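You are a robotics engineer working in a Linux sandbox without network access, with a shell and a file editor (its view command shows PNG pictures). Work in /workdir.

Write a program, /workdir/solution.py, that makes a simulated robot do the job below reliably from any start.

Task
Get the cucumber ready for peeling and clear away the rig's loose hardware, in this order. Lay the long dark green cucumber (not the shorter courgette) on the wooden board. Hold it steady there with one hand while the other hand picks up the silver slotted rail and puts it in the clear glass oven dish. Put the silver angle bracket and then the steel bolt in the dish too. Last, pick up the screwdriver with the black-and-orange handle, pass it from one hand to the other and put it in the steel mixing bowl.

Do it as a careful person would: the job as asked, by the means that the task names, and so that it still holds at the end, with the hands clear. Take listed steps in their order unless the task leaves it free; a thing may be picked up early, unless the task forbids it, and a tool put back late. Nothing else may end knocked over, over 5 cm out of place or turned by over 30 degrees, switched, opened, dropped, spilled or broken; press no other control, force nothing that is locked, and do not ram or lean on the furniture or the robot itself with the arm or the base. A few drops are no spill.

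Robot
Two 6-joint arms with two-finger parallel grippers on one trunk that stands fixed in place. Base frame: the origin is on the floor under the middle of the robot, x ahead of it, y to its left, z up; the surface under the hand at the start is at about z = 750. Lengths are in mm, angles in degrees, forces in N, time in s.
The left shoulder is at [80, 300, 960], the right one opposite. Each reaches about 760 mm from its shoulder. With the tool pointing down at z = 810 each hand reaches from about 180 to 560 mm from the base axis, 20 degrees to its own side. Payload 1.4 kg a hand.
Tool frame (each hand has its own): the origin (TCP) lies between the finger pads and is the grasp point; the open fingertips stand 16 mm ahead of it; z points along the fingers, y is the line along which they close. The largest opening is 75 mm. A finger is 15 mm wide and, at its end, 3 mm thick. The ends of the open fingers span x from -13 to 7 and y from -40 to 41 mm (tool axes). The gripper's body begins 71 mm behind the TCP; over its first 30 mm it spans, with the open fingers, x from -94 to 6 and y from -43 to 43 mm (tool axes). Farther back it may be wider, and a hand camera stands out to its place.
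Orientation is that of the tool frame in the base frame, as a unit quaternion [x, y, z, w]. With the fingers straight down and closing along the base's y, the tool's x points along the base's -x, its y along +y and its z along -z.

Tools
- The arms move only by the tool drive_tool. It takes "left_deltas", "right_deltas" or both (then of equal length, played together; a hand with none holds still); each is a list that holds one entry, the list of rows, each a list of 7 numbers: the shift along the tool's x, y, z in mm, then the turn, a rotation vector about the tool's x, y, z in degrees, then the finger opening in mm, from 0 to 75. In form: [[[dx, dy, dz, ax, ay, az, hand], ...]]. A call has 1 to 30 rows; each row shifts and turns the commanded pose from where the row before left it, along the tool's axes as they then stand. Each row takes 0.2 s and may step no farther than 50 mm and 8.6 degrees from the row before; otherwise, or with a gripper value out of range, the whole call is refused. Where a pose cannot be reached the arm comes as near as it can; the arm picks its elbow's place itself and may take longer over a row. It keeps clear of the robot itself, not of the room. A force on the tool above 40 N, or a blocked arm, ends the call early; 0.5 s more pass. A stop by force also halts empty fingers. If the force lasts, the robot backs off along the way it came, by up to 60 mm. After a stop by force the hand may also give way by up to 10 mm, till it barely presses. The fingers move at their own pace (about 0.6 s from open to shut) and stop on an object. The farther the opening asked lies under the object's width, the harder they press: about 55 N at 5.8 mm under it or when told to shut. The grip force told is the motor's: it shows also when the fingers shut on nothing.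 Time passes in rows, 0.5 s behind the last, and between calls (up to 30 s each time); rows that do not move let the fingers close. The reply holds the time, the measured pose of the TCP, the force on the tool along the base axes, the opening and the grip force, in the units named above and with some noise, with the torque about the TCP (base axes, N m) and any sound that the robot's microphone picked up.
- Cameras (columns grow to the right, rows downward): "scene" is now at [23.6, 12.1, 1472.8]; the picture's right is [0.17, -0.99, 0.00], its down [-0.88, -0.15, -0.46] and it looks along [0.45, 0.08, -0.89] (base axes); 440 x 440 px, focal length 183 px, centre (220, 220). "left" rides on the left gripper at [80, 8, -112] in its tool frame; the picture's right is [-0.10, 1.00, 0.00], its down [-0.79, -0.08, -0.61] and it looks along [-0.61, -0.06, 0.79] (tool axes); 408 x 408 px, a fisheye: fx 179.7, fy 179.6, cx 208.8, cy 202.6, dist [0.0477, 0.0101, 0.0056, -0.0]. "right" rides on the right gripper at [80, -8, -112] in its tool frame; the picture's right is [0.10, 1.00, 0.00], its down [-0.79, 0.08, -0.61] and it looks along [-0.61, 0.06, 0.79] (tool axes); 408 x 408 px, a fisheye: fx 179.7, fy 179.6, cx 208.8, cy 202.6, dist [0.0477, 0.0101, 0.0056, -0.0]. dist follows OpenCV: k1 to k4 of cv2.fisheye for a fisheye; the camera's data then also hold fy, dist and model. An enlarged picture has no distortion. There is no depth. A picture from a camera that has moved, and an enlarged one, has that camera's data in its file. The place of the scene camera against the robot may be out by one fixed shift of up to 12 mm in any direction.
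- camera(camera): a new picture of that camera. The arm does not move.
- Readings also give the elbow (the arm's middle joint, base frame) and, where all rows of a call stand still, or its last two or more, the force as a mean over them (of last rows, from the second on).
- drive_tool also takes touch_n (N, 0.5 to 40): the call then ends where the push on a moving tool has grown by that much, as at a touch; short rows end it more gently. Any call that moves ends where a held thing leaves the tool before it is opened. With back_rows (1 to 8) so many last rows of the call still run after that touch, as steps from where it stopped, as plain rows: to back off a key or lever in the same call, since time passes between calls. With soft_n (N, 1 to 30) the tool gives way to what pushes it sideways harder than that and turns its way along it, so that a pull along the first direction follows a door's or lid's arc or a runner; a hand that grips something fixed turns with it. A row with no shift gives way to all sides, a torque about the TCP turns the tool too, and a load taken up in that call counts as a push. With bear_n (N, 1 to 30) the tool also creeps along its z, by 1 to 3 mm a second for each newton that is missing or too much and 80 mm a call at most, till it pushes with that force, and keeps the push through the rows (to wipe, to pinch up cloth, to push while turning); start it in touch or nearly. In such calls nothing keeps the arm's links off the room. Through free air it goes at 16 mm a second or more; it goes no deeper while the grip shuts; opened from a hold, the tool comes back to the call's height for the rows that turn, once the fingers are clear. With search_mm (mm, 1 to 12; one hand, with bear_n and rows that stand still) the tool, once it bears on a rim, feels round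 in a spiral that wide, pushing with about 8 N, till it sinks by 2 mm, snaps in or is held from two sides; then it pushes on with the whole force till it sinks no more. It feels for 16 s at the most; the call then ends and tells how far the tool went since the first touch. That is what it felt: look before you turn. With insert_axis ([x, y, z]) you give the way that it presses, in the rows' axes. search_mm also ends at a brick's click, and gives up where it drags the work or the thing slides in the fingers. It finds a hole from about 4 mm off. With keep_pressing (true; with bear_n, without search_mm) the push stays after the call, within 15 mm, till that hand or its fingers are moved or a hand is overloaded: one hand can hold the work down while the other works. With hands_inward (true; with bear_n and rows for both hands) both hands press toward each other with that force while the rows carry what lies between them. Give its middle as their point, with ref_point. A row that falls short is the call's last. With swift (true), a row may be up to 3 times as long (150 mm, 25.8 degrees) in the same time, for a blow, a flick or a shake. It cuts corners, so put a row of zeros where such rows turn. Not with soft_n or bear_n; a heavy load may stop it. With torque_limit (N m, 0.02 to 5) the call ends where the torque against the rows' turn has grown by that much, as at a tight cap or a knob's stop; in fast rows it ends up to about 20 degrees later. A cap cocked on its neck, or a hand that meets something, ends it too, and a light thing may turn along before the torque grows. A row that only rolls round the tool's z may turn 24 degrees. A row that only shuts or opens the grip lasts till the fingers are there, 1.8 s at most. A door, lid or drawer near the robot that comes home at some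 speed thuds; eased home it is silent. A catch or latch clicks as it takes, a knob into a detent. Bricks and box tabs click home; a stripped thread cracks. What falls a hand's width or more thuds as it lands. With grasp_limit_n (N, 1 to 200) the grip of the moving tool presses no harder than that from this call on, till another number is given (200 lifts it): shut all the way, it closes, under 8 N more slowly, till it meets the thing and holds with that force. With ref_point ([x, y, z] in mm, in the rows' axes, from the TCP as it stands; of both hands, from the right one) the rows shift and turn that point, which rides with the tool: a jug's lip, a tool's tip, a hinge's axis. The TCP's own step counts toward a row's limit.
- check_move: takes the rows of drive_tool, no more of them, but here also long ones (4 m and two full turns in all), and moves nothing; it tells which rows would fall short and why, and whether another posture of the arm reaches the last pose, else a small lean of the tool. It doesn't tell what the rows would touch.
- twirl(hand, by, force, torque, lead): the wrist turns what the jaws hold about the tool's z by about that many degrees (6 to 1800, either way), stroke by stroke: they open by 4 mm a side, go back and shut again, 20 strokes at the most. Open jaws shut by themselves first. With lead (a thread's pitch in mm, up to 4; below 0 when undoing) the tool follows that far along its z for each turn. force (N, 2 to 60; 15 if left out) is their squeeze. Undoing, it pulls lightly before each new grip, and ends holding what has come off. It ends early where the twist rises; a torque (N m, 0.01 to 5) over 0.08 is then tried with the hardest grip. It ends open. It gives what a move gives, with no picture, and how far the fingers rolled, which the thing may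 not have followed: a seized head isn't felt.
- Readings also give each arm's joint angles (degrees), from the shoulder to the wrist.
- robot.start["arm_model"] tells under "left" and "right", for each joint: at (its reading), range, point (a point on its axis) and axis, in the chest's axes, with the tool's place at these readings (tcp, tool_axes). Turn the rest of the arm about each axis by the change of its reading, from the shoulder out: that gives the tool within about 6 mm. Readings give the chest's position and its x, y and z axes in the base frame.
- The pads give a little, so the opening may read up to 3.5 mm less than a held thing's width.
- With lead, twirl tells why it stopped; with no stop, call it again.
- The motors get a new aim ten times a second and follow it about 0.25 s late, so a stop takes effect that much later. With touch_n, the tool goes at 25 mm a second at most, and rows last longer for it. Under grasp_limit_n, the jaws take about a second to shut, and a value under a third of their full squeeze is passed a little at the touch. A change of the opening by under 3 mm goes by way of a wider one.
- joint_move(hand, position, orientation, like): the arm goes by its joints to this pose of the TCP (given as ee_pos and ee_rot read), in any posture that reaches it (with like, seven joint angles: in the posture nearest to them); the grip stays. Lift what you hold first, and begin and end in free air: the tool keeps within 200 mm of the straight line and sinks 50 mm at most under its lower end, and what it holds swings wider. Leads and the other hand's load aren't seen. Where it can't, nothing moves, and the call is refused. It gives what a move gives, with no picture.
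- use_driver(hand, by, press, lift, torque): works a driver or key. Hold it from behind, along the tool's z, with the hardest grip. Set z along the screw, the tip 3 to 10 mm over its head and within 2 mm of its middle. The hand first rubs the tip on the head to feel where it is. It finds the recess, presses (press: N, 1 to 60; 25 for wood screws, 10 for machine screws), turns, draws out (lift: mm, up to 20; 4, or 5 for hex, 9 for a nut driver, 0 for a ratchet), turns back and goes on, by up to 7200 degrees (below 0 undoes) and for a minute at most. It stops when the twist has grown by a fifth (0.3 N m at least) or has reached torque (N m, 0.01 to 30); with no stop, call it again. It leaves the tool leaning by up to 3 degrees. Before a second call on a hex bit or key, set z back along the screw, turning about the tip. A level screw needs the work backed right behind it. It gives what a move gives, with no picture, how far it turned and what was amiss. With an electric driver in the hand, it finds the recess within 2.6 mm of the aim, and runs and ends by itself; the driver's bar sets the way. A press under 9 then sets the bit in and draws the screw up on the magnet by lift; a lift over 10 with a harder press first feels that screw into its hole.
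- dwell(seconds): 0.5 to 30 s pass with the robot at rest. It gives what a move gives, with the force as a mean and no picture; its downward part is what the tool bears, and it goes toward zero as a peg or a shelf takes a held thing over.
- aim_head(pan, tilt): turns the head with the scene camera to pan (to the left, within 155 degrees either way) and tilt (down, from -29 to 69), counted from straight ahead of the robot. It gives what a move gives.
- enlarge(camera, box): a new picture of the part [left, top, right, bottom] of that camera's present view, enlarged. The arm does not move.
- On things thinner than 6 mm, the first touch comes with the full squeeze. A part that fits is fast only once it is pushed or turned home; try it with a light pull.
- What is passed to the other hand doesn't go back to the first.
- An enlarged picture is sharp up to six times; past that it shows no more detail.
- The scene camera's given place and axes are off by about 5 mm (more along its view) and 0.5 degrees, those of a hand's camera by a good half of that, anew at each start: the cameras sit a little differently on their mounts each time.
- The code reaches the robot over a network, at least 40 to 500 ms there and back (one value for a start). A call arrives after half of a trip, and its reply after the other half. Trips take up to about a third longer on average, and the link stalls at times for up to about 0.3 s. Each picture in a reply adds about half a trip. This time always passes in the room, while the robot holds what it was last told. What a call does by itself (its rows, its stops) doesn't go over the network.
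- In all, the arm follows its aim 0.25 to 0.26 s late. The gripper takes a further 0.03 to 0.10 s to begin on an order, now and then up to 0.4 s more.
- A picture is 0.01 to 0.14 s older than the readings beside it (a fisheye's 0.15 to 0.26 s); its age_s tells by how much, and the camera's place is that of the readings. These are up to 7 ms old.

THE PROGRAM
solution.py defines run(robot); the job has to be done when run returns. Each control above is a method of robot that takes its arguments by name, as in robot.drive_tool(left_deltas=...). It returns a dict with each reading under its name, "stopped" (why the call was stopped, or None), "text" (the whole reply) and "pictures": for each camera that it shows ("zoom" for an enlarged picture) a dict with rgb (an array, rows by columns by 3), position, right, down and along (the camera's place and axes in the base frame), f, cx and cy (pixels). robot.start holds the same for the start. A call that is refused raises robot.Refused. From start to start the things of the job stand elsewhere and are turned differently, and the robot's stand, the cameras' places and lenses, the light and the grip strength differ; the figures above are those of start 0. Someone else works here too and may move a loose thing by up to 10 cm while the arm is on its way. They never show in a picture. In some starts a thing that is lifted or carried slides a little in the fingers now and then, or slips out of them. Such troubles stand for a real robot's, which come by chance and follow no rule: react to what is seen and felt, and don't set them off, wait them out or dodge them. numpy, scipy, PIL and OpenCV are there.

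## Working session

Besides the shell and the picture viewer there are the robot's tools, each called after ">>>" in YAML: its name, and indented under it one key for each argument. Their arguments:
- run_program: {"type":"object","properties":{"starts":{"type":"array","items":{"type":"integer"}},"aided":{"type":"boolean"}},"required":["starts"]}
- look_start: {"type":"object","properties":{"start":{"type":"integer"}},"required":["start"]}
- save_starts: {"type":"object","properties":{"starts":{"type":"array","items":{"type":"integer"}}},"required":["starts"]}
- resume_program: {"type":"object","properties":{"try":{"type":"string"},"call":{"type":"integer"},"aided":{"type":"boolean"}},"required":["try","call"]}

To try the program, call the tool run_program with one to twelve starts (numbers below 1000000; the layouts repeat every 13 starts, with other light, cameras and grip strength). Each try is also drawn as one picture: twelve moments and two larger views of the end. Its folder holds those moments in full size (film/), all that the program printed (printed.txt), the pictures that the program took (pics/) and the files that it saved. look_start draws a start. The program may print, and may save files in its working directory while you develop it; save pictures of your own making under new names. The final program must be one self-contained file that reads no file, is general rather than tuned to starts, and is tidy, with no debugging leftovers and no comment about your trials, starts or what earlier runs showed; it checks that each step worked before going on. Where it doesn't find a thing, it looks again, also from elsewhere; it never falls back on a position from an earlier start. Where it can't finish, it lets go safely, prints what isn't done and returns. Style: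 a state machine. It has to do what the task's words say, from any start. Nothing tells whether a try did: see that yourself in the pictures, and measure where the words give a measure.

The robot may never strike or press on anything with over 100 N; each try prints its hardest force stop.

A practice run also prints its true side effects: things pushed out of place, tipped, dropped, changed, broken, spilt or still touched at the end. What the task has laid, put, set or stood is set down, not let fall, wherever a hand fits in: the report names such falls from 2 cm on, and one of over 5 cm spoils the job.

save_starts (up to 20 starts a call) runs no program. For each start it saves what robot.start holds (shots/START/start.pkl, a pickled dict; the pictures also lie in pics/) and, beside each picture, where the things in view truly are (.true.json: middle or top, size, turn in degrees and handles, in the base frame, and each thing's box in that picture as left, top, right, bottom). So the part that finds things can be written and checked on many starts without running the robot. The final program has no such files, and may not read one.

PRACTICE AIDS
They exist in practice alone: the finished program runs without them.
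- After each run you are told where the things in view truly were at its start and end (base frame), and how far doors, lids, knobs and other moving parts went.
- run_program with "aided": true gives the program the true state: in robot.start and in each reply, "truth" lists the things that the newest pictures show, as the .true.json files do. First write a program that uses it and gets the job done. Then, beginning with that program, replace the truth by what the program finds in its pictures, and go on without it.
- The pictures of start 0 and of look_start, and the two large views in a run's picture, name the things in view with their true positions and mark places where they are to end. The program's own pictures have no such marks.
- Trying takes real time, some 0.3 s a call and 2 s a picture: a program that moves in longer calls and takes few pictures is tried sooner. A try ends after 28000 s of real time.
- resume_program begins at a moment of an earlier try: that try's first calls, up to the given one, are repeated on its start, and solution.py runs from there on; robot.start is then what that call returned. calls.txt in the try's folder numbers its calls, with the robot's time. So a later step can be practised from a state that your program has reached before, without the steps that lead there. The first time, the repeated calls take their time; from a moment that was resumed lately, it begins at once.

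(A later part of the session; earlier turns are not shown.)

```bash
cd /workdir && ls -la . dev && cat dev/p1_geometry.py
```

```text
.:
total 56
drwxr-xr-x  8 agent agent  4096 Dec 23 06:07 .
drwxr-xr-x 22 root  root   4096 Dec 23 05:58 ..
drwxr-xr-x  2 agent agent  4096 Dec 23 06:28 dev
drwxr-xr-x  2 agent agent  4096 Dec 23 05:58 pics
drwxr-xr-x 15 agent agent  4096 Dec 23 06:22 runs
drwxr-xr-x 22 agent agent  4096 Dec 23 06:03 shots
-rw-r--r--  1 agent agent 18845 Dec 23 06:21 solution.py
drwxr-xr-x  3 agent agent  4096 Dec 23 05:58 start0
drwxr-xr-x  2 agent agent  4096 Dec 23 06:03 view

dev:
total 112
drwxr-xr-x 2 agent agent  4096 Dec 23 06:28 .
drwxr-xr-x 8 agent agent  4096 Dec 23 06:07 ..
-rw-r--r-- 1 agent agent  1209 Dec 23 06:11 a1.py
-rw-r--r-- 1 agent agent  1570 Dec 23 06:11 a2.py
-rw-r--r-- 1 agent agent  1522 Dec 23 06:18 a3.py
-rw-r--r-- 1 agent agent  2084 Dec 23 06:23 a4.py
-rw-r--r-- 1 agent agent  1279 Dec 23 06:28 a5.py
-rw-r--r-- 1 agent agent  1317 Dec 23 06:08 base.py
-rw-r--r-- 1 agent agent  4144 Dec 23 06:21 base2.py
-rw-r--r-- 1 agent agent   808 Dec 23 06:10 geo.py
-rw-r--r-- 1 agent agent  4395 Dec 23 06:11 grid.py
-rw-r--r-- 1 agent agent  1488 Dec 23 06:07 kin.py
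-rw-r--r-- 1 agent agent  1644 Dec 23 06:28 lib.py
-rw-r--r-- 1 agent agent   815 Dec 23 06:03 mont.py
-rw-r--r-- 1 agent agent 14113 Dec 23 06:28 p1_geometry.py
-rw-r--r-- 1 agent agent  7353 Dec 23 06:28 p2_shapes.py
-rw-r--r-- 1 agent agent 11541 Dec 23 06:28 p3_vision.py
-rw-r--r-- 1 agent agent  1571 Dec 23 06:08 x1.py
-rw-r--r-- 1 agent agent  1633 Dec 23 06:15 x2.py
-rw-r--r-- 1 agent agent  1606 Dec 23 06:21 x3.py
import collections
import functools
import itertools

import cv2
import numpy as np
from scipy.spatial.transform import Rotation

TABLE = 750.0           # height of the table top
PITCH = 100.0           # spacing of the lines ruled on the table
UP = np.array([0.0, 0.0, 1.0])
FINGERS_DOWN = np.diag([-1.0, 1.0, -1.0])
OPEN = 75.0


# ---------------------------------------------------------------- geometry

def rotation(vector):
    """Rotation matrix of a rotation vector in radians."""
    return cv2.Rodrigues(np.asarray(vector, float))[0]


def turn(axis, degrees):
    return rotation(np.radians(degrees) * np.asarray(axis, float))


def rotvec(matrix):
    return Rotation.from_matrix(matrix).as_rotvec()


def unit(vector):
    return np.asarray(vector, float) / (np.linalg.norm(vector) + 1e-12)


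def heading(degrees):
    return np.array([np.cos(np.radians(degrees)), np.sin(np.radians(degrees)), 0.0])


def bearing(vector):
    return float(np.degrees(np.arctan2(vector[1], vector[0])))


def angle_about(axis, first, second):
    """Radians by which first must turn about the axis to lie over second."""
    across = (first[1] * second[2] - first[2] * second[1], first[2] * second[0] - first[0] * second[2],
              first[0] * second[1] - first[1] * second[0])
    return np.arctan2(axis @ across, first @ second - (axis @ first) * (axis @ second))


class Pose:
    """A place p and axes R (as columns)."""

    def __init__(self, p=(0, 0, 0), R=None):
        self.p = np.array(p, float)
        self.R = np.eye(3) if R is None else np.array(R, float)

    def __matmul__(self, other):
        return Pose(self.p + self.R @ other.p, self.R @ other.R)

    def inverse(self):
        return Pose(-self.R.T @ self.p, self.R.T)

    def to_world(self, points):
        return np.asarray(points, float) @ self.R.T + self.p

    def to_local(self, points):
        return (np.asarray(points, float) - self.p) @ self.R

    def shifted(self, vector):
        return Pose(self.p + vector, self.R)

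    def backed(self, distance):
        """This tool pose, drawn back along its fingers."""
        return self.shifted(-distance * self.R[:, 2])

    def nudged(self, step):
        """This pose after a shift and a turn about its own origin, both in base axes."""
        return Pose(self.p + step[:3], rotation(step[3:]) @ self.R)

    def step_to(self, other):
        return np.r_[other.p - self.p, rotvec(other.R @ self.R.T)]


def upright(x, y, z, yaw):
    return Pose([x, y, z], turn(UP, yaw))


def pointing(p, yaw=0.0, lean=0.0, toward=0.0):
    """Tool pose with the fingers down, turned by yaw, then leaning toward a bearing."""
    return Pose(p, turn(heading(toward - 90), lean) @ turn(UP, yaw) @ FINGERS_DOWN)


# ---------------------------------------------------------------- cameras

class View:
    """One picture with its lens, and the pose it was truly taken from."""

    def __init__(self, picture):
        self.rgb = picture["rgb"].astype(np.float32)
        u, _, v = np.linalg.svd(np.array([picture[k] for k in ("right", "down", "along")], float).T)
        self.pose = Pose(picture["position"], u @ v)
        self.focal = np.array([picture["f"], picture.get("fy", picture["f"])], float)
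        self.centre = np.array([picture["cx"], picture["cy"]], float) - 0.5
        self.fisheye = picture["dist"] if picture.get("model") == "fisheye" else None
        self.size = self.rgb.shape[0]
        self.hidden = np.zeros(self.rgb.shape[:2], np.uint8)
        if self.fisheye is not None:
            rows, columns = np.indices(self.hidden.shape)
            self.hidden[np.hypot(columns - self.centre[0], rows - self.centre[1]) > 0.5 * self.size] = 1

    def project(self, points):
        local = self.pose.to_local(points)
        if self.fisheye is None:
            return self.centre + self.focal * local[..., :2] / np.maximum(local[..., 2:], 1.0)
        radius = np.hypot(local[..., 0], local[..., 1]) + 1e-9
        angle = np.arctan2(radius, local[..., 2])
        bent = angle * np.polyval([*self.fisheye[::-1], 1.0], angle ** 2)
        return self.centre + self.focal * local[..., :2] * (bent / radius)[..., None]

    def rays(self, pixels):
        """Directions in the base frame through these pixels."""
        flat = (np.asarray(pixels, float) - self.centre) / self.focal
        if self.fisheye is None:
            return np.concatenate([flat, np.ones_like(flat[..., :1])], -1) @ self.pose.R.T
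        bent = np.linalg.norm(flat, axis=-1, keepdims=True) + 1e-9
        angle = bent
        for _ in range(6):
            angle = bent / np.polyval([*self.fisheye[::-1], 1.0], angle ** 2)
        return np.concatenate([flat / bent * np.sin(angle), np.cos(angle)], -1) @ self.pose.R.T

    def on_level(self, pixels, height):
        rays = self.rays(pixels)
        return self.pose.p + rays * (height - self.pose.p[2]) / np.minimum(rays[..., 2:], -1e-3)

    def hide(self, clouds):
        """Mark what lies behind these convex clouds of points as out of sight."""
        for cloud in clouds:
            cloud = cloud[self.pose.to_local(cloud)[:, 2] > 10]
            if len(cloud) > 2:
                outline = cv2.convexHull(self.project(cloud).clip(-3000, 3000).astype(np.int32))
                cv2.fillConvexPoly(self.hidden, outline, 1)
                cv2.polylines(self.hidden, [outline], True, 1, 5)

    def sample(self, points):
        """The colours where a grid of points shows, and which of them are in sight."""
        pixels = self.project(points).astype(np.float32)
        columns, rows = np.ascontiguousarray(pixels[..., 0]), np.ascontiguousarray(pixels[..., 1])
        inside = (pixels.min(-1) > 1) & (pixels.max(-1) < self.size - 2)
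        inside &= cv2.remap(self.hidden, columns, rows, cv2.INTER_NEAREST) == 0
        return cv2.remap(self.rgb, columns, rows, cv2.INTER_LINEAR), inside


def table_points(centre, half, step):
    """A grid of points on the table, to half (one number, or x and y) around the centre."""
    x, y = np.meshgrid(*[c + np.arange(-h, h + step / 2, step)
                         for c, h in zip(centre[:2], np.broadcast_to(half, 2))], indexing="ij")
    return np.stack([x, y, np.full_like(x, TABLE)], -1)


def chroma(rgb):
    """Redness (log R/G) and yellowness (log G/B): colour apart from brightness."""
    logs = np.log(rgb + 4.0)
    return logs[..., 0] - logs[..., 1], logs[..., 1] - logs[..., 2]


def table_colour(rgb):
    """The table's colour among these pixels (the yellowest thing there is), or None."""
    red, yellow = chroma(rgb)
    warm = (red > 0.15) & (red < 0.6) & (yellow > 0.55)
    if warm.sum() < 500:
        return None
    return np.median(rgb[warm & (yellow > np.percentile(yellow[warm], 85) - 0.15)], 0)


# ---------------------------------------------------------------- the table's grid as a gauge

def grid_marks(view, centre, half, step=1.5):
    """Points on the table's lines: rays in camera axes, the base axis each line fixes, weights."""
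    points = table_points(centre, half, step)
    image, usable = view.sample(points)
    away = points - view.pose.p
    usable &= (away ** 2).sum(-1) / abs(away[0, 0, 2]) / view.focal[0] < 4.5
    smooth = cv2.GaussianBlur(image, (0, 0), 1.5)
    colour = table_colour(smooth[usable])
    if colour is None:
        return np.zeros((0, 3)), np.zeros(0, int), np.zeros(0)
    red, yellow = np.subtract(chroma(smooth), np.reshape(chroma(colour), (2, 1, 1)))
    table = usable & (abs(red - 0.02) < 0.11) & (yellow > -0.22)
    table = cv2.erode(table.astype(np.uint8), np.ones((5, 5))).astype(np.float32)
    light = np.log(image[..., 1] + 0.5 * image[..., 0] + 4)
    found = []
    for axis in (0, 1):
        shade, mask, places = [np.ascontiguousarray(a if axis else a.swapaxes(0, 1))
                               for a in (light, table, points)]
        shade = cv2.GaussianBlur(shade, (0, 1), 1.0)
        mask = mask * np.roll(mask, 4, 1) * np.roll(mask, -4, 1)
        cover = cv2.blur(mask, (1, 13))
        flanks = [cv2.blur((np.roll(shade, k, 1) - shade) * mask, (1, 13)) / (cover + 1e-6)
                  for k in (4, -4)]
        depth = (flanks[0] + flanks[1]) / 2
        peak = (cover > 0.75) & (np.minimum(*flanks) > 0.018) & (depth < 0.2)
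        peak &= depth >= cv2.dilate(depth * (cover > 0.75), np.ones((1, 15)))
        peak[np.arange(len(peak)) % 4 > 0] = False
        before, at, after = np.roll(depth, 1, 1)[peak], depth[peak], np.roll(depth, -1, 1)[peak]
        marks = places[peak]
        marks[:, axis] += step * np.clip(
            0.5 * (before - after) / np.minimum(before - 2 * at + after, -1e-6), -0.5, 0.5)
        found.append((view.pose.to_local(marks), np.full(len(at), axis), np.minimum(at / 0.06, 1)))
    return [np.concatenate(part) for part in zip(*found)]


def fit_grid(marks, frame, mount, phase, spread, step=np.zeros(6),
             scales=(20, 14, 9, 6, 4, 2.5, 1.5, 1.5)):
    """The step of a frame that carries a camera (at mount) which puts the marks on the grid.

    Returns the step, its covariance, and which marks agree with it."""
    rays, axis, weight = marks
    index = np.arange(len(axis))
    prior = np.linalg.inv(spread)
    for scale in np.repeat(scales, 3):
        moved = frame.nudged(step)
        camera = moved @ mount
        way = rays @ camera.R.T
        way = way / -np.minimum(way[:, 2:], -1e-3)
        hits = camera.p + way * (camera.p[2] - TABLE)
        miss = (hits[index, axis] - phase[axis] + PITCH / 2) % PITCH - PITCH / 2
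        slope = np.c_[np.eye(2)[axis], way[index, axis]]
        jacobian = np.c_[slope, np.cross(hits - moved.p, slope)]
        slant = np.linalg.norm(way, axis=1)
        width = scale * slant / 1.2
        trust = weight / (1 + (miss / width) ** 2) ** 2 / width ** 2 / 3
        information = jacobian.T @ (jacobian * trust[:, None]) + prior
        step = step - np.linalg.solve(information, jacobian.T @ (trust * miss) + prior @ step)
    return step, np.linalg.inv(information), abs(miss) < 1.6 * slant


def spread_of(mm, degrees):
    return np.diag(np.r_[np.full(3, mm), np.full(3, np.radians(degrees))] ** 2)


# ---------------------------------------------------------------- arm kinematics

class Kinematics:
    """The six joints of an arm, with room for the errors that its motors' readings hide.

    errors holds six joint offsets, then a shift and a turn of the whole arm about the
    place where its tool stood at the start."""

    JOINTS = [0, 1, 3, 4, 5, 6]

    def __init__(self, model, chest):
        self.home = np.radians(model["at"])[self.JOINTS]
        self.limits = np.radians(model["range"])[self.JOINTS]
        self.points = np.array(model["point"])[self.JOINTS] + chest
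        self.axes = np.array([unit(model["axis"][j]) for j in self.JOINTS])
        u, _, v = np.linalg.svd(np.array(model["tool_axes"]).T)
        self.tool = Pose(np.array(model["tcp"]) + chest, u @ v)
        self.set_errors(np.zeros(12))

    def set_errors(self, errors):
        self.errors = errors
        spin = rotation(errors[9:])
        bent = self.chain(self.home + errors[:6])[0]
        self.stand = Pose(self.tool.p + errors[6:9] - spin @ bent.p, spin)

    def chain(self, joints):
        """Tool pose, joint places and joint axes, as the motors would have them."""
        spin, shift, places, axes = np.eye(3), np.zeros(3), [], []
        for point, axis, angle in zip(self.points, self.axes, joints - self.home):
            places.append(spin @ point + shift)
            axes.append(spin @ axis)
            spin = spin @ rotation(axis * angle)
            shift = places[-1] - spin @ point
        return Pose(shift, spin) @ self.tool, np.array(places), np.array(axes)

    def as_read(self, joints):
        return self.chain(joints)[0]

    def true(self, joints):
        return self.stand @ self.chain(joints + self.errors[:6])[0]

    def solve(self, pose):
        """Joint readings that truly bring the tool to the pose (elbow up), or None."""
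        base, shoulder, elbow, wrist, swivel, roll = self.points
        yaw_axis, pitch_axis, _, _, swivel_axis, roll_axis = self.axes
        moved = self.stand.inverse() @ pose @ self.tool.inverse()
        hub = roll + roll_axis * ((swivel - roll) @ roll_axis)
        yaw = angle_about(yaw_axis, hub - base, moved.to_world(hub) - base)
        unyaw = rotation(-yaw * yaw_axis)
        spin = unyaw @ moved.R
        fingers = spin @ roll_axis
        side = pitch_axis @ np.cross(swivel_axis, roll_axis)
        swing = np.arcsin(np.clip(pitch_axis @ fingers * np.sign(side), -1, 1)) \
            - np.arctan(pitch_axis @ roll_axis / side)
        swung = rotation(swing * swivel_axis)
        pitch = angle_about(pitch_axis, swung @ roll_axis, fingers)
        twist = angle_about(roll_axis, spin.T @ pitch_axis, swung.T @ pitch_axis)
        reach = base + unyaw @ (moved.to_world(hub) - base) \
            - rotation(pitch * pitch_axis) @ (hub - wrist) - shoulder
        upper, fore = elbow - shoulder, wrist - elbow
        cosine = (reach @ reach - upper @ upper - fore @ fore) / 2 / np.sqrt((upper @ upper) * (fore @ fore))
        if abs(cosine) > 1:
            return None
        bend = np.arccos(cosine) - angle_about(pitch_axis, upper, fore)
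        lift = angle_about(pitch_axis, upper + rotation(bend * pitch_axis) @ fore, reach)
        joints = self.home - self.errors[:6] + [yaw, lift, bend, pitch - lift - bend, swing, twist]
        return joints if self.margin(joints) > 0 else None

    def margin(self, joints):
        """Degrees left to the nearest joint's end."""
        return np.degrees(min((joints - self.limits[:, 0]).min(), (self.limits[:, 1] - joints).min()))

    def sensitivity(self, joints):
        """How the true tool pose changes with each of the errors."""
        errors, before = self.errors, self.true(joints)
        columns = []
        for change in np.eye(12) * 1e-4:
            self.set_errors(errors + change)
            columns.append(before.step_to(self.true(joints)) / 1e-4)
        self.set_errors(errors)
        return np.array(columns).T
```

```bash
cd /workdir && cat dev/p2_shapes.py dev/p3_vision.py
```

```text
# ---------------------------------------------------------------- shapes

CORNERS = np.array(list(itertools.product((-1.0, 1.0), repeat=3)))
BALL = np.array([np.cos(up) * heading(around) + np.sin(up) * UP
                 for up in np.radians([-60, -30, 0, 30, 60]) for around in range(0, 360, 30)] + [UP, -UP])


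class Block:
    """A box with edges rounded by a radius; with no width and height it is a capsule."""

    def __init__(self, centre, half, radius=0.0, colour=None, R=None):
        self.pose, self.half, self.radius, self.colour = Pose(centre, R), np.array(half, float), radius, colour
        corners = np.unique(self.pose.to_world(CORNERS * self.half), axis=0)
        self.cloud = (corners[:, None] + radius * BALL).reshape(-1, 3) if radius else corners
        # Upright faces mirror the table, so only the top of a box surely shows its own colour.
        self.face = self.cloud if radius or R is not None else corners[corners[:, 2] > self.pose.p[2]]

    def distance(self, points):
        out = abs(self.pose.to_local(points)) - self.half
        return np.linalg.norm(np.maximum(out, 0), axis=-1) + np.minimum(out.max(-1), 0) - self.radius

    def probes(self, spacing=12):
        """Balls (x, y, z, radius) that stand for this block in tests of clearance."""
        steps = [np.linspace(-h, h, int(np.ceil(2 * h / spacing)) + 1) for h in self.half]
        points = self.pose.to_world(list(itertools.product(*steps)))
        return np.c_[points, np.full(len(points), self.radius)]


class Shell:
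    """The wall of a round bowl, from its profile of radii and heights."""

    def __init__(self, profile, colour):
        self.profile, self.colour = np.array(profile, float), colour
        rings = [[r * heading(a) + z * UP for a in range(0, 360, 10)] for r, z in self.profile]
        self.cloud, self.face = np.concatenate(rings), np.array(rings[-1])

    def distance(self, points):
        flat = np.stack([np.hypot(points[..., 0], points[..., 1]), points[..., 2]], -1)[..., None, :]
        start, along = self.profile[:-1], np.diff(self.profile, axis=0)
        part = np.clip(((flat - start) * along).sum(-1) / (along ** 2).sum(-1), 0, 1)
        return np.linalg.norm(flat - start - part[..., None] * along, axis=-1).min(-1) - 1


def capsule(start, end, radius):
    along = unit(end - start)
    side = unit(np.cross(along, [0.31, 0.57, 0.76]))
    return Block((start + end) / 2, [np.linalg.norm(end - start) / 2, 0, 0], radius,
                 R=np.c_[along, side, np.cross(along, side)])


class Shape:
    """A thing as it rests: x along its length, z up from what it lies on.

    period is the turn after which it looks the same."""

    def __init__(self, name, blocks, period):
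        self.name, self.blocks, self.period = name, blocks, period
        self.cloud = np.concatenate([block.cloud for block in blocks])
        self.reach = np.linalg.norm(self.cloud, axis=1).max()


class Thing:
    """A shape at a pose."""

    def __init__(self, shape, pose):
        self.shape, self.pose = shape, pose

    def distance(self, points):
        local = self.pose.to_local(points)
        return np.min([block.distance(local) for block in self.shape.blocks], axis=0)

    def clouds(self):
        return [self.pose.to_world(block.cloud) for block in self.shape.blocks]


CUCUMBER = Shape("cucumber", [Block((0, 0, 24), (123, 0, 0), 23.5, "green")], 180)
BOARD = Shape("board", [Block((0, 0, 11), (170, 120, 11), 0, "wood")], 180)
RAIL = Shape("rail", [Block((0, 0, 10), (75, 10, 10), 0, "metal")], 180)
BRACKET = Shape("bracket", [Block((0, 0, 2), (40, 20, 2), 0, "metal"),
                            Block((0, -18, 20), (40, 2, 20), 0, "metal")], 360)
BOLT = Shape("bolt", [Block((3, 0, 7), (21, 0, 0), 5, "metal"),
                      Block((-25.5, 0, 8.5), (3.5, 8, 8.5), 0, "metal")], 360)
SCREWDRIVER = Shape("screwdriver", [Block((45, 0, 14), (42, 0, 0), 3.2, "metal"),
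                                    Block((-89, 0, 15.5), (0, 0, 0), 13, "orange"),
                                    Block((-13, 0, 15), (2, 0, 0), 12, "orange"),
                                    Block((-54, 0, 15.5), (16, 0, 0), 16, "dark"),
                                    Block((94, 0, 14), (5, 0, 0), 3, "dark")], 360)
BOWL = Shape("bowl", [Shell([(0, 6), (44, 6), (62, 16), (78, 33), (92, 56), (102, 80), (109, 100)], "grey")], 0)
DISH = Shape("dish", [Block((0, 0, 3), (105, 80, 3))]
             + [Block((0, s * 84, 30), (115, 5, 30)) for s in (-1, 1)]
             + [Block((s * 110, 0, 30), (5, 89, 30)) for s in (-1, 1)]
             + [Block((s * 127, 0, 56), (13, 48, 4)) for s in (-1, 1)]
             + [Block((s * 100, t * 74, 30), (0, 0, 24), 6) for s in (-1, 1) for t in (-1, 1)], 180)
BOARD_TOP, BOARD_HALF = 22.0, np.array([170.0, 120.0])
DISH_FLOOR, DISH_INSIDE = 6.0, np.array([105.0, 79.0])
BOWL_RADIUS, BOWL_HEIGHT = 109.0, 100.0


def rounded_rectangle(half_x, half_y, radius, height):
    return np.array([np.array([sx * (half_x - radius), sy * (half_y - radius), height])
                     + radius * heading(90 * k + a)
                     for k, (sx, sy) in enumerate([(1, 1), (-1, 1), (-1, -1), (1, -1)])
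                     for a in range(0, 91, 15)])


DISH_RIM = rounded_rectangle(114, 88, 30, 60)
DISH_HALO = np.r_[rounded_rectangle(122, 96, 38, 60), rounded_rectangle(116, 90, 38, 0)]

# Cuts through a finger, from its tip back: tool z, least x, greatest x, thickness.
FINGER = np.array([(16, -6, 3, 2.5), (8, -12, 4, 4), (0, -19, 5, 6), (-12, -29, 5, 10), (-28, -46, 6, 21),
                   (-42, -63, 6, 28), (-50, -90, 6, 29), (-68, -95, 6, 27)], float)
PALM = Block((-45, 0, -72), (50, 44, 14))
WRIST = [Block((-45, 0, -125), (0, 0, 20), 32), Block((-45, 0, -185), (0, 0, 0), 66),
         Block((82, 0, -116), (0, 8, 0), 15), Block((30, 0, -122), (50, 4, 0), 8)]


def finger_cut(cut, side, opening, across=2):
    z, least, greatest, thick = cut
    return [(x, side * (opening / 2 + y), z) for x in np.linspace(least, greatest, across) for y in (0, thick)]


def jaw_clouds(opening):
    """The fingers and the palm as convex pieces, in the tool frame."""
    return [PALM.cloud] + [np.array(finger_cut(a, side, opening) + finger_cut(b, side, opening))
                           for a, b in zip(FINGER, FINGER[1:]) for side in (-1, 1)]


@functools.lru_cache(maxsize=None)
def hand_probes(opening):
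    """Balls (x, y, z, radius) that cover the hand, in the tool frame."""
    depths = np.r_[16:-30:-4, -34:-70:-8]
    cuts = np.array([depths] + [np.interp(-depths, -FINGER[:, 0], FINGER[:, k]) for k in (1, 2, 3)]).T
    points = [point for cut in cuts for side in (-1, 1)
              for point in finger_cut(cut, side, opening, 2 + int((cut[2] - cut[1]) / 20))]
    return np.concatenate([np.c_[points, np.zeros(len(points))], PALM.probes(28)]
                          + [block.probes(20) for block in WRIST])


def hand_shape(opening):
    """The hand as something to keep clear of, in the tool frame."""
    fingers = [Block(((least + 5) / 2, side * (opening + thick) / 2, (front + z) / 2),
                     ((5 - least) / 2, thick / 2, (front - z) / 2))
               for front, (z, least, _, thick) in zip((16, 0, -12, -28, -42), FINGER[[2, 3, 4, 5, 7]])
               for side in (-1, 1)]
    return Shape("hand", fingers + [PALM] + WRIST, 360)


# ---------------------------------------------------------------- finding things

def soft(*margins):
    """From -1 (one of the margins is missed) to 1 (all are met)."""
    return np.clip(np.min(margins, axis=0), -1, 1).astype(np.float32)


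class Map:
    """Pictures from one place, laid out on the table's plane, with evidence for each colour."""

    def __init__(self, views, centre, half, step=1.0):
        points = table_points(centre, half, step)
        self.origin, self.step, self.eye = points[0, 0, :2], step, views[0].pose.p
        image = np.zeros(points.shape, np.float32)
        self.seen = np.zeros(points.shape[:2], bool)
        for view in views:
            colours, inside = view.sample(points)
            image[inside] = colours[inside]
            self.seen |= inside
        self.seen = cv2.erode(self.seen.astype(np.uint8), np.ones((5, 5))) > 0
        self.image = image = cv2.GaussianBlur(image, (0, 0), 0.8)
        table = table_colour(np.concatenate([view.rgb[::2, ::2].reshape(-1, 3) for view in views]))
        if table is None:
            table, self.seen = np.ones(3, np.float32), np.zeros_like(self.seen)
        red, yellow = np.subtract(chroma(image), np.reshape(chroma(table), (2, 1, 1)))
        light = image[..., 1] / table[1]
        greenness = 0.45 * yellow - red
        grey = np.minimum((-0.49 - yellow) / 0.07, (0.07 - greenness) / 0.04)
        bare = soft((yellow + 0.2) / 0.06, (0.12 - abs(red)) / 0.04)
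        wood = soft((0.14 - abs(yellow + 0.35)) / 0.05, (0.11 - abs(red + 0.05)) / 0.04, (light - 0.5) / 0.1)
        green = soft((greenness - 0.04) / 0.05, (-0.2 - red) / 0.05)
        dark = soft(grey, (0.72 - light) / 0.1)
        backdrop = cv2.morphologyEx(light, cv2.MORPH_CLOSE, np.ones((11, 11)))
        self.evidence = {
            "metal": soft(grey, (light - 0.68) / 0.1), "dark": dark, "grey": soft(grey),
            "orange": soft((red - 0.09) / 0.05, (-0.12 - yellow) / 0.06),
            "wood": np.maximum(wood, 0) - np.maximum(bare, 0),
            "green": np.maximum(soft(green, (1.0 - light) / 0.1), np.minimum(dark, 0)),
            "plant": green,
            "teal": soft((-0.38 - red) / 0.05, (-0.7 - yellow) / 0.05),
            "line": np.clip((1 - light / (backdrop + 0.02) - 0.1) / 0.2, 0, 1).astype(np.float32)}

    def pixels(self, points):
        """Column and row at which points above the table show."""
        stretch = (self.eye[2] - TABLE) / np.maximum(self.eye[2] - points[..., 2:], 20)
        return ((self.eye[:2] + (points[..., :2] - self.eye[:2]) * stretch - self.origin) / self.step)[..., ::-1]

    def place(self, pixel, height):
        flat = self.origin + self.step * np.asarray(pixel)[::-1]
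        return self.eye[:2] + (flat - self.eye[:2]) * (self.eye[2] - height) / (self.eye[2] - TABLE)

    def cover(self, things, margin=2):
        """Which pixels are in sight and not taken up by these things."""
        taken = np.zeros(self.seen.shape, np.uint8)
        for thing in things:
            for cloud in thing.clouds():
                cv2.fillConvexPoly(taken, cv2.convexHull(np.round(self.pixels(cloud)).astype(np.int32)), 1)
        return self.seen & (cv2.dilate(taken, np.ones((2 * margin + 1,) * 2)) == 0)

    def blobs(self, colour, free, least, most):
        """The outlines of the patches of a colour with an area (mm2) in this range, largest first."""
        mask = ((self.evidence[colour] > 0) & free).astype(np.uint8)
        mask = cv2.morphologyEx(mask, cv2.MORPH_CLOSE, np.ones((3, 3)))
        outlines = cv2.findContours(mask, cv2.RETR_EXTERNAL, cv2.CHAIN_APPROX_SIMPLE)[0]
        return sorted((o for o in outlines if least < cv2.contourArea(o) * self.step ** 2 < most),
                      key=cv2.contourArea, reverse=True)


class Matcher:
    """Scores poses of one shape against one map."""

    def __init__(self, chart, shape, others=()):
        self.chart, self.shape = chart, shape
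        self.free = chart.cover(others)
        if shape is DISH:
            self.colours = ["line"]
            self.layers = [chart.evidence["line"] * self.free, -chart.evidence["line"] * self.free]
        else:
            self.colours = sorted({block.colour for block in shape.blocks})
            sure = [chart.evidence[colour] * self.free for colour in self.colours]
            self.layers = sure + [0.7 * np.maximum(sure[0], 0)]

    def stencil(self, pose, shrink=1):
        """A picture of the shape that holds the number of a layer (from 1) in each pixel, and its corner."""
        def outline(cloud):
            return cv2.convexHull((self.chart.pixels(pose.to_world(cloud)) * 16 / shrink).astype(np.int32))

        if self.shape is DISH:
            strokes = [(outline(DISH_HALO), 2), (outline(DISH_RIM), 1)]
        else:
            strokes = []
            for block in self.shape.blocks:
                if block.face is not block.cloud:
                    strokes.append((outline(block.cloud), len(self.layers)))
                strokes.append((outline(block.face), 1 + self.colours.index(block.colour)))
        corners = np.concatenate([stroke[0][:, 0] for stroke in strokes]) // 16
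        low = corners.min(0) - 3
        picture = np.zeros((corners.max(0) - low + 4)[::-1], np.uint8)
        for polygon, layer in strokes:
            if self.shape is DISH:
                cv2.polylines(picture, [polygon - 16 * low], True, layer, 2, shift=4)
            else:
                cv2.fillConvexPoly(picture, polygon - 16 * low, layer, shift=4)
        return picture, low

    def score(self, pose):
        picture, low = self.stencil(pose)
        return self.chart.step ** 2 * sum(float(window(layer, low, picture.shape)[picture == k + 1].sum())
                                          for k, layer in enumerate(self.layers))

    def tally(self, pose):
        """Areas of the shape's sure faces: all, those in sight, and those that show their colour."""
        picture, low = self.stencil(pose)
        faces = [picture == k + 1 for k in range(len(self.colours))]
        free = window(self.free, low, picture.shape)
        return self.chart.step ** 2 * np.array([
            (face.sum(), free[face].sum(), (window(layer, low, picture.shape)[face] > 0).sum())
            for face, layer in zip(faces, self.layers)], float)

    def sweep(self, centre, radius, turns, shrink):
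        """The best pose on a coarse grid around a centre, for each turn: (score, pose)."""
        small = [cv2.blur(layer, (shrink, shrink))[::shrink, ::shrink] for layer in self.layers]
        spacing = shrink * self.chart.step
        pad = int(radius / spacing)
        top = centre[2] + self.shape.cloud[:, 2].max()
        spacing *= (self.chart.eye[2] - top) / (self.chart.eye[2] - TABLE)
        found = []
        for yaw in turns:
            picture, low = self.stencil(upright(*centre, yaw), shrink)
            total = sum(cv2.matchTemplate(window(layer, low - pad, np.add(picture.shape, 2 * pad)),
                                          (picture == k + 1).astype(np.float32), cv2.TM_CCORR)
                        for k, layer in enumerate(small))
            x, y = centre[:2] + spacing * (np.array(np.unravel_index(total.argmax(), total.shape)) - pad)
            found.append((float(total.max()), upright(x, y, centre[2], yaw)))
        return found


def window(array, corner, shape):
    """A part of an array, with zeros where it reaches over the edge."""
    part = np.zeros(shape, array.dtype)
    top, left = max(corner[1], 0), max(corner[0], 0)
    inner = array[top:max(corner[1] + shape[0], 0), left:max(corner[0] + shape[1], 0)]
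    part[top - corner[1]:, left - corner[0]:][:inner.shape[0], :inner.shape[1]] = inner
    return part


def climb(score, start, steps, rounds=4):
    """Pattern search for the values with the highest score; the steps halve from round to round."""
    best, values = score(start), np.array(start, float)
    for scale in 0.5 ** np.arange(rounds):
        for _ in range(12):
            before = best
            for step in scale * np.r_[steps, -steps]:
                trial = score(values + step)
                if trial > best:
                    best, values = trial, values + step
            if best == before:
                break
    return best, values


def polish(matchers, pose):
    """The best upright pose near this one, and its score."""
    def at(values):
        return pose @ upright(values[0], values[1], 0, values[2])

    spin = min(4.0, 250 / matchers[0].shape.reach)
    steps = np.diag([3.0, 3.0, spin])[:3 if matchers[0].shape.period else 2]
    best, values = climb(lambda v: sum(m.score(at(v)) for m in matchers), np.zeros(3), steps)
    return best, at(values)


# How each shape is searched for: the colour and area (mm2) of the patches that may hold it, how far
# from a patch's middle to look, the steps in degrees and pixels, and how much must show its colour.
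Search = collections.namedtuple("Search", "colour least most radius turn shrink match")
SEARCH = {
    "cucumber": Search("green", 2500, 40000, 90, 6, 4, 0.72),
    "board": Search("wood", 15000, 150000, 90, 6, 6, 0.7),
    "bowl": Search("grey", 8000, 1e6, 260, 1, 5, 0.8),
    "dish": Search(None, 0, 0, 260, 3, 2, 0.5),
    "screwdriver": Search("orange", 90, 2500, 110, 8, 2, 0.45),
    "rail": Search("metal", 700, 16000, 70, 6, 2, 0.72),
    "bracket": Search("metal", 500, 16000, 50, 10, 2, 0.68),
    "bolt": Search("metal", 110, 1800, 30, 10, 1, 0.45),
}


def locate(shape, charts, others, ground, centre, radius, in_sight=0.6):
    """The shape as a Thing, if it shows in the maps within the radius of the centre, else None.

    others are known things that may stand in the way; ground gives the height at a place."""
    search = SEARCH[shape.name]
    matchers = [Matcher(chart, shape, others) for chart in charts]
    turns = np.arange(0, shape.period or 1, search.turn)
    top = shape.cloud[:, 2].max()
    leads = []
    for matcher in matchers:
        chart = matcher.chart
        if search.radius > 200:
            seeds, span = [np.array(centre[:2], float)], radius
        else:
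            span = search.radius
            seeds = [chart.place(cv2.minAreaRect(blob)[0], TABLE + top)
                     for blob in chart.blobs(search.colour, matcher.free, search.least, search.most)]
            seeds = [s for s in seeds if np.linalg.norm(s - centre[:2]) < radius + span][:6]
        for seed in seeds:
            floor = TABLE if search.radius > 200 or shape is BOARD else ground(seed)
            found = matcher.sweep(np.r_[seed, floor], span, turns, search.shrink)
            found.sort(key=lambda lead: -lead[0])
            unlike = [lead for lead in found if lead[1].R[:, 0] @ found[0][1].R[:, 0] < 0]
            leads += [found[0][1]] + [lead[1] for lead in unlike[:shape.period == 360]]
    leads.sort(key=lambda lead: -sum(m.score(lead) for m in matchers))
    for _, pose in sorted((polish(matchers, lead) for lead in leads[:4]), key=lambda lead: -lead[0]):
        tallies = np.array([m.tally(pose) for m in matchers])
        visible = (tallies[..., 1].sum(1) / tallies[..., 0].sum(1)).max()
        _, shown, coloured = tallies.sum(0).T
        match = np.mean((coloured / np.maximum(shown, 1))[shown >= min(60, shown.max())])
        if visible > in_sight and match > search.match and np.linalg.norm(pose.p[:2] - centre[:2]) < radius:
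            thing = Thing(shape, pose)
            thing.match, thing.visible = match, visible
            return thing
    return None
```

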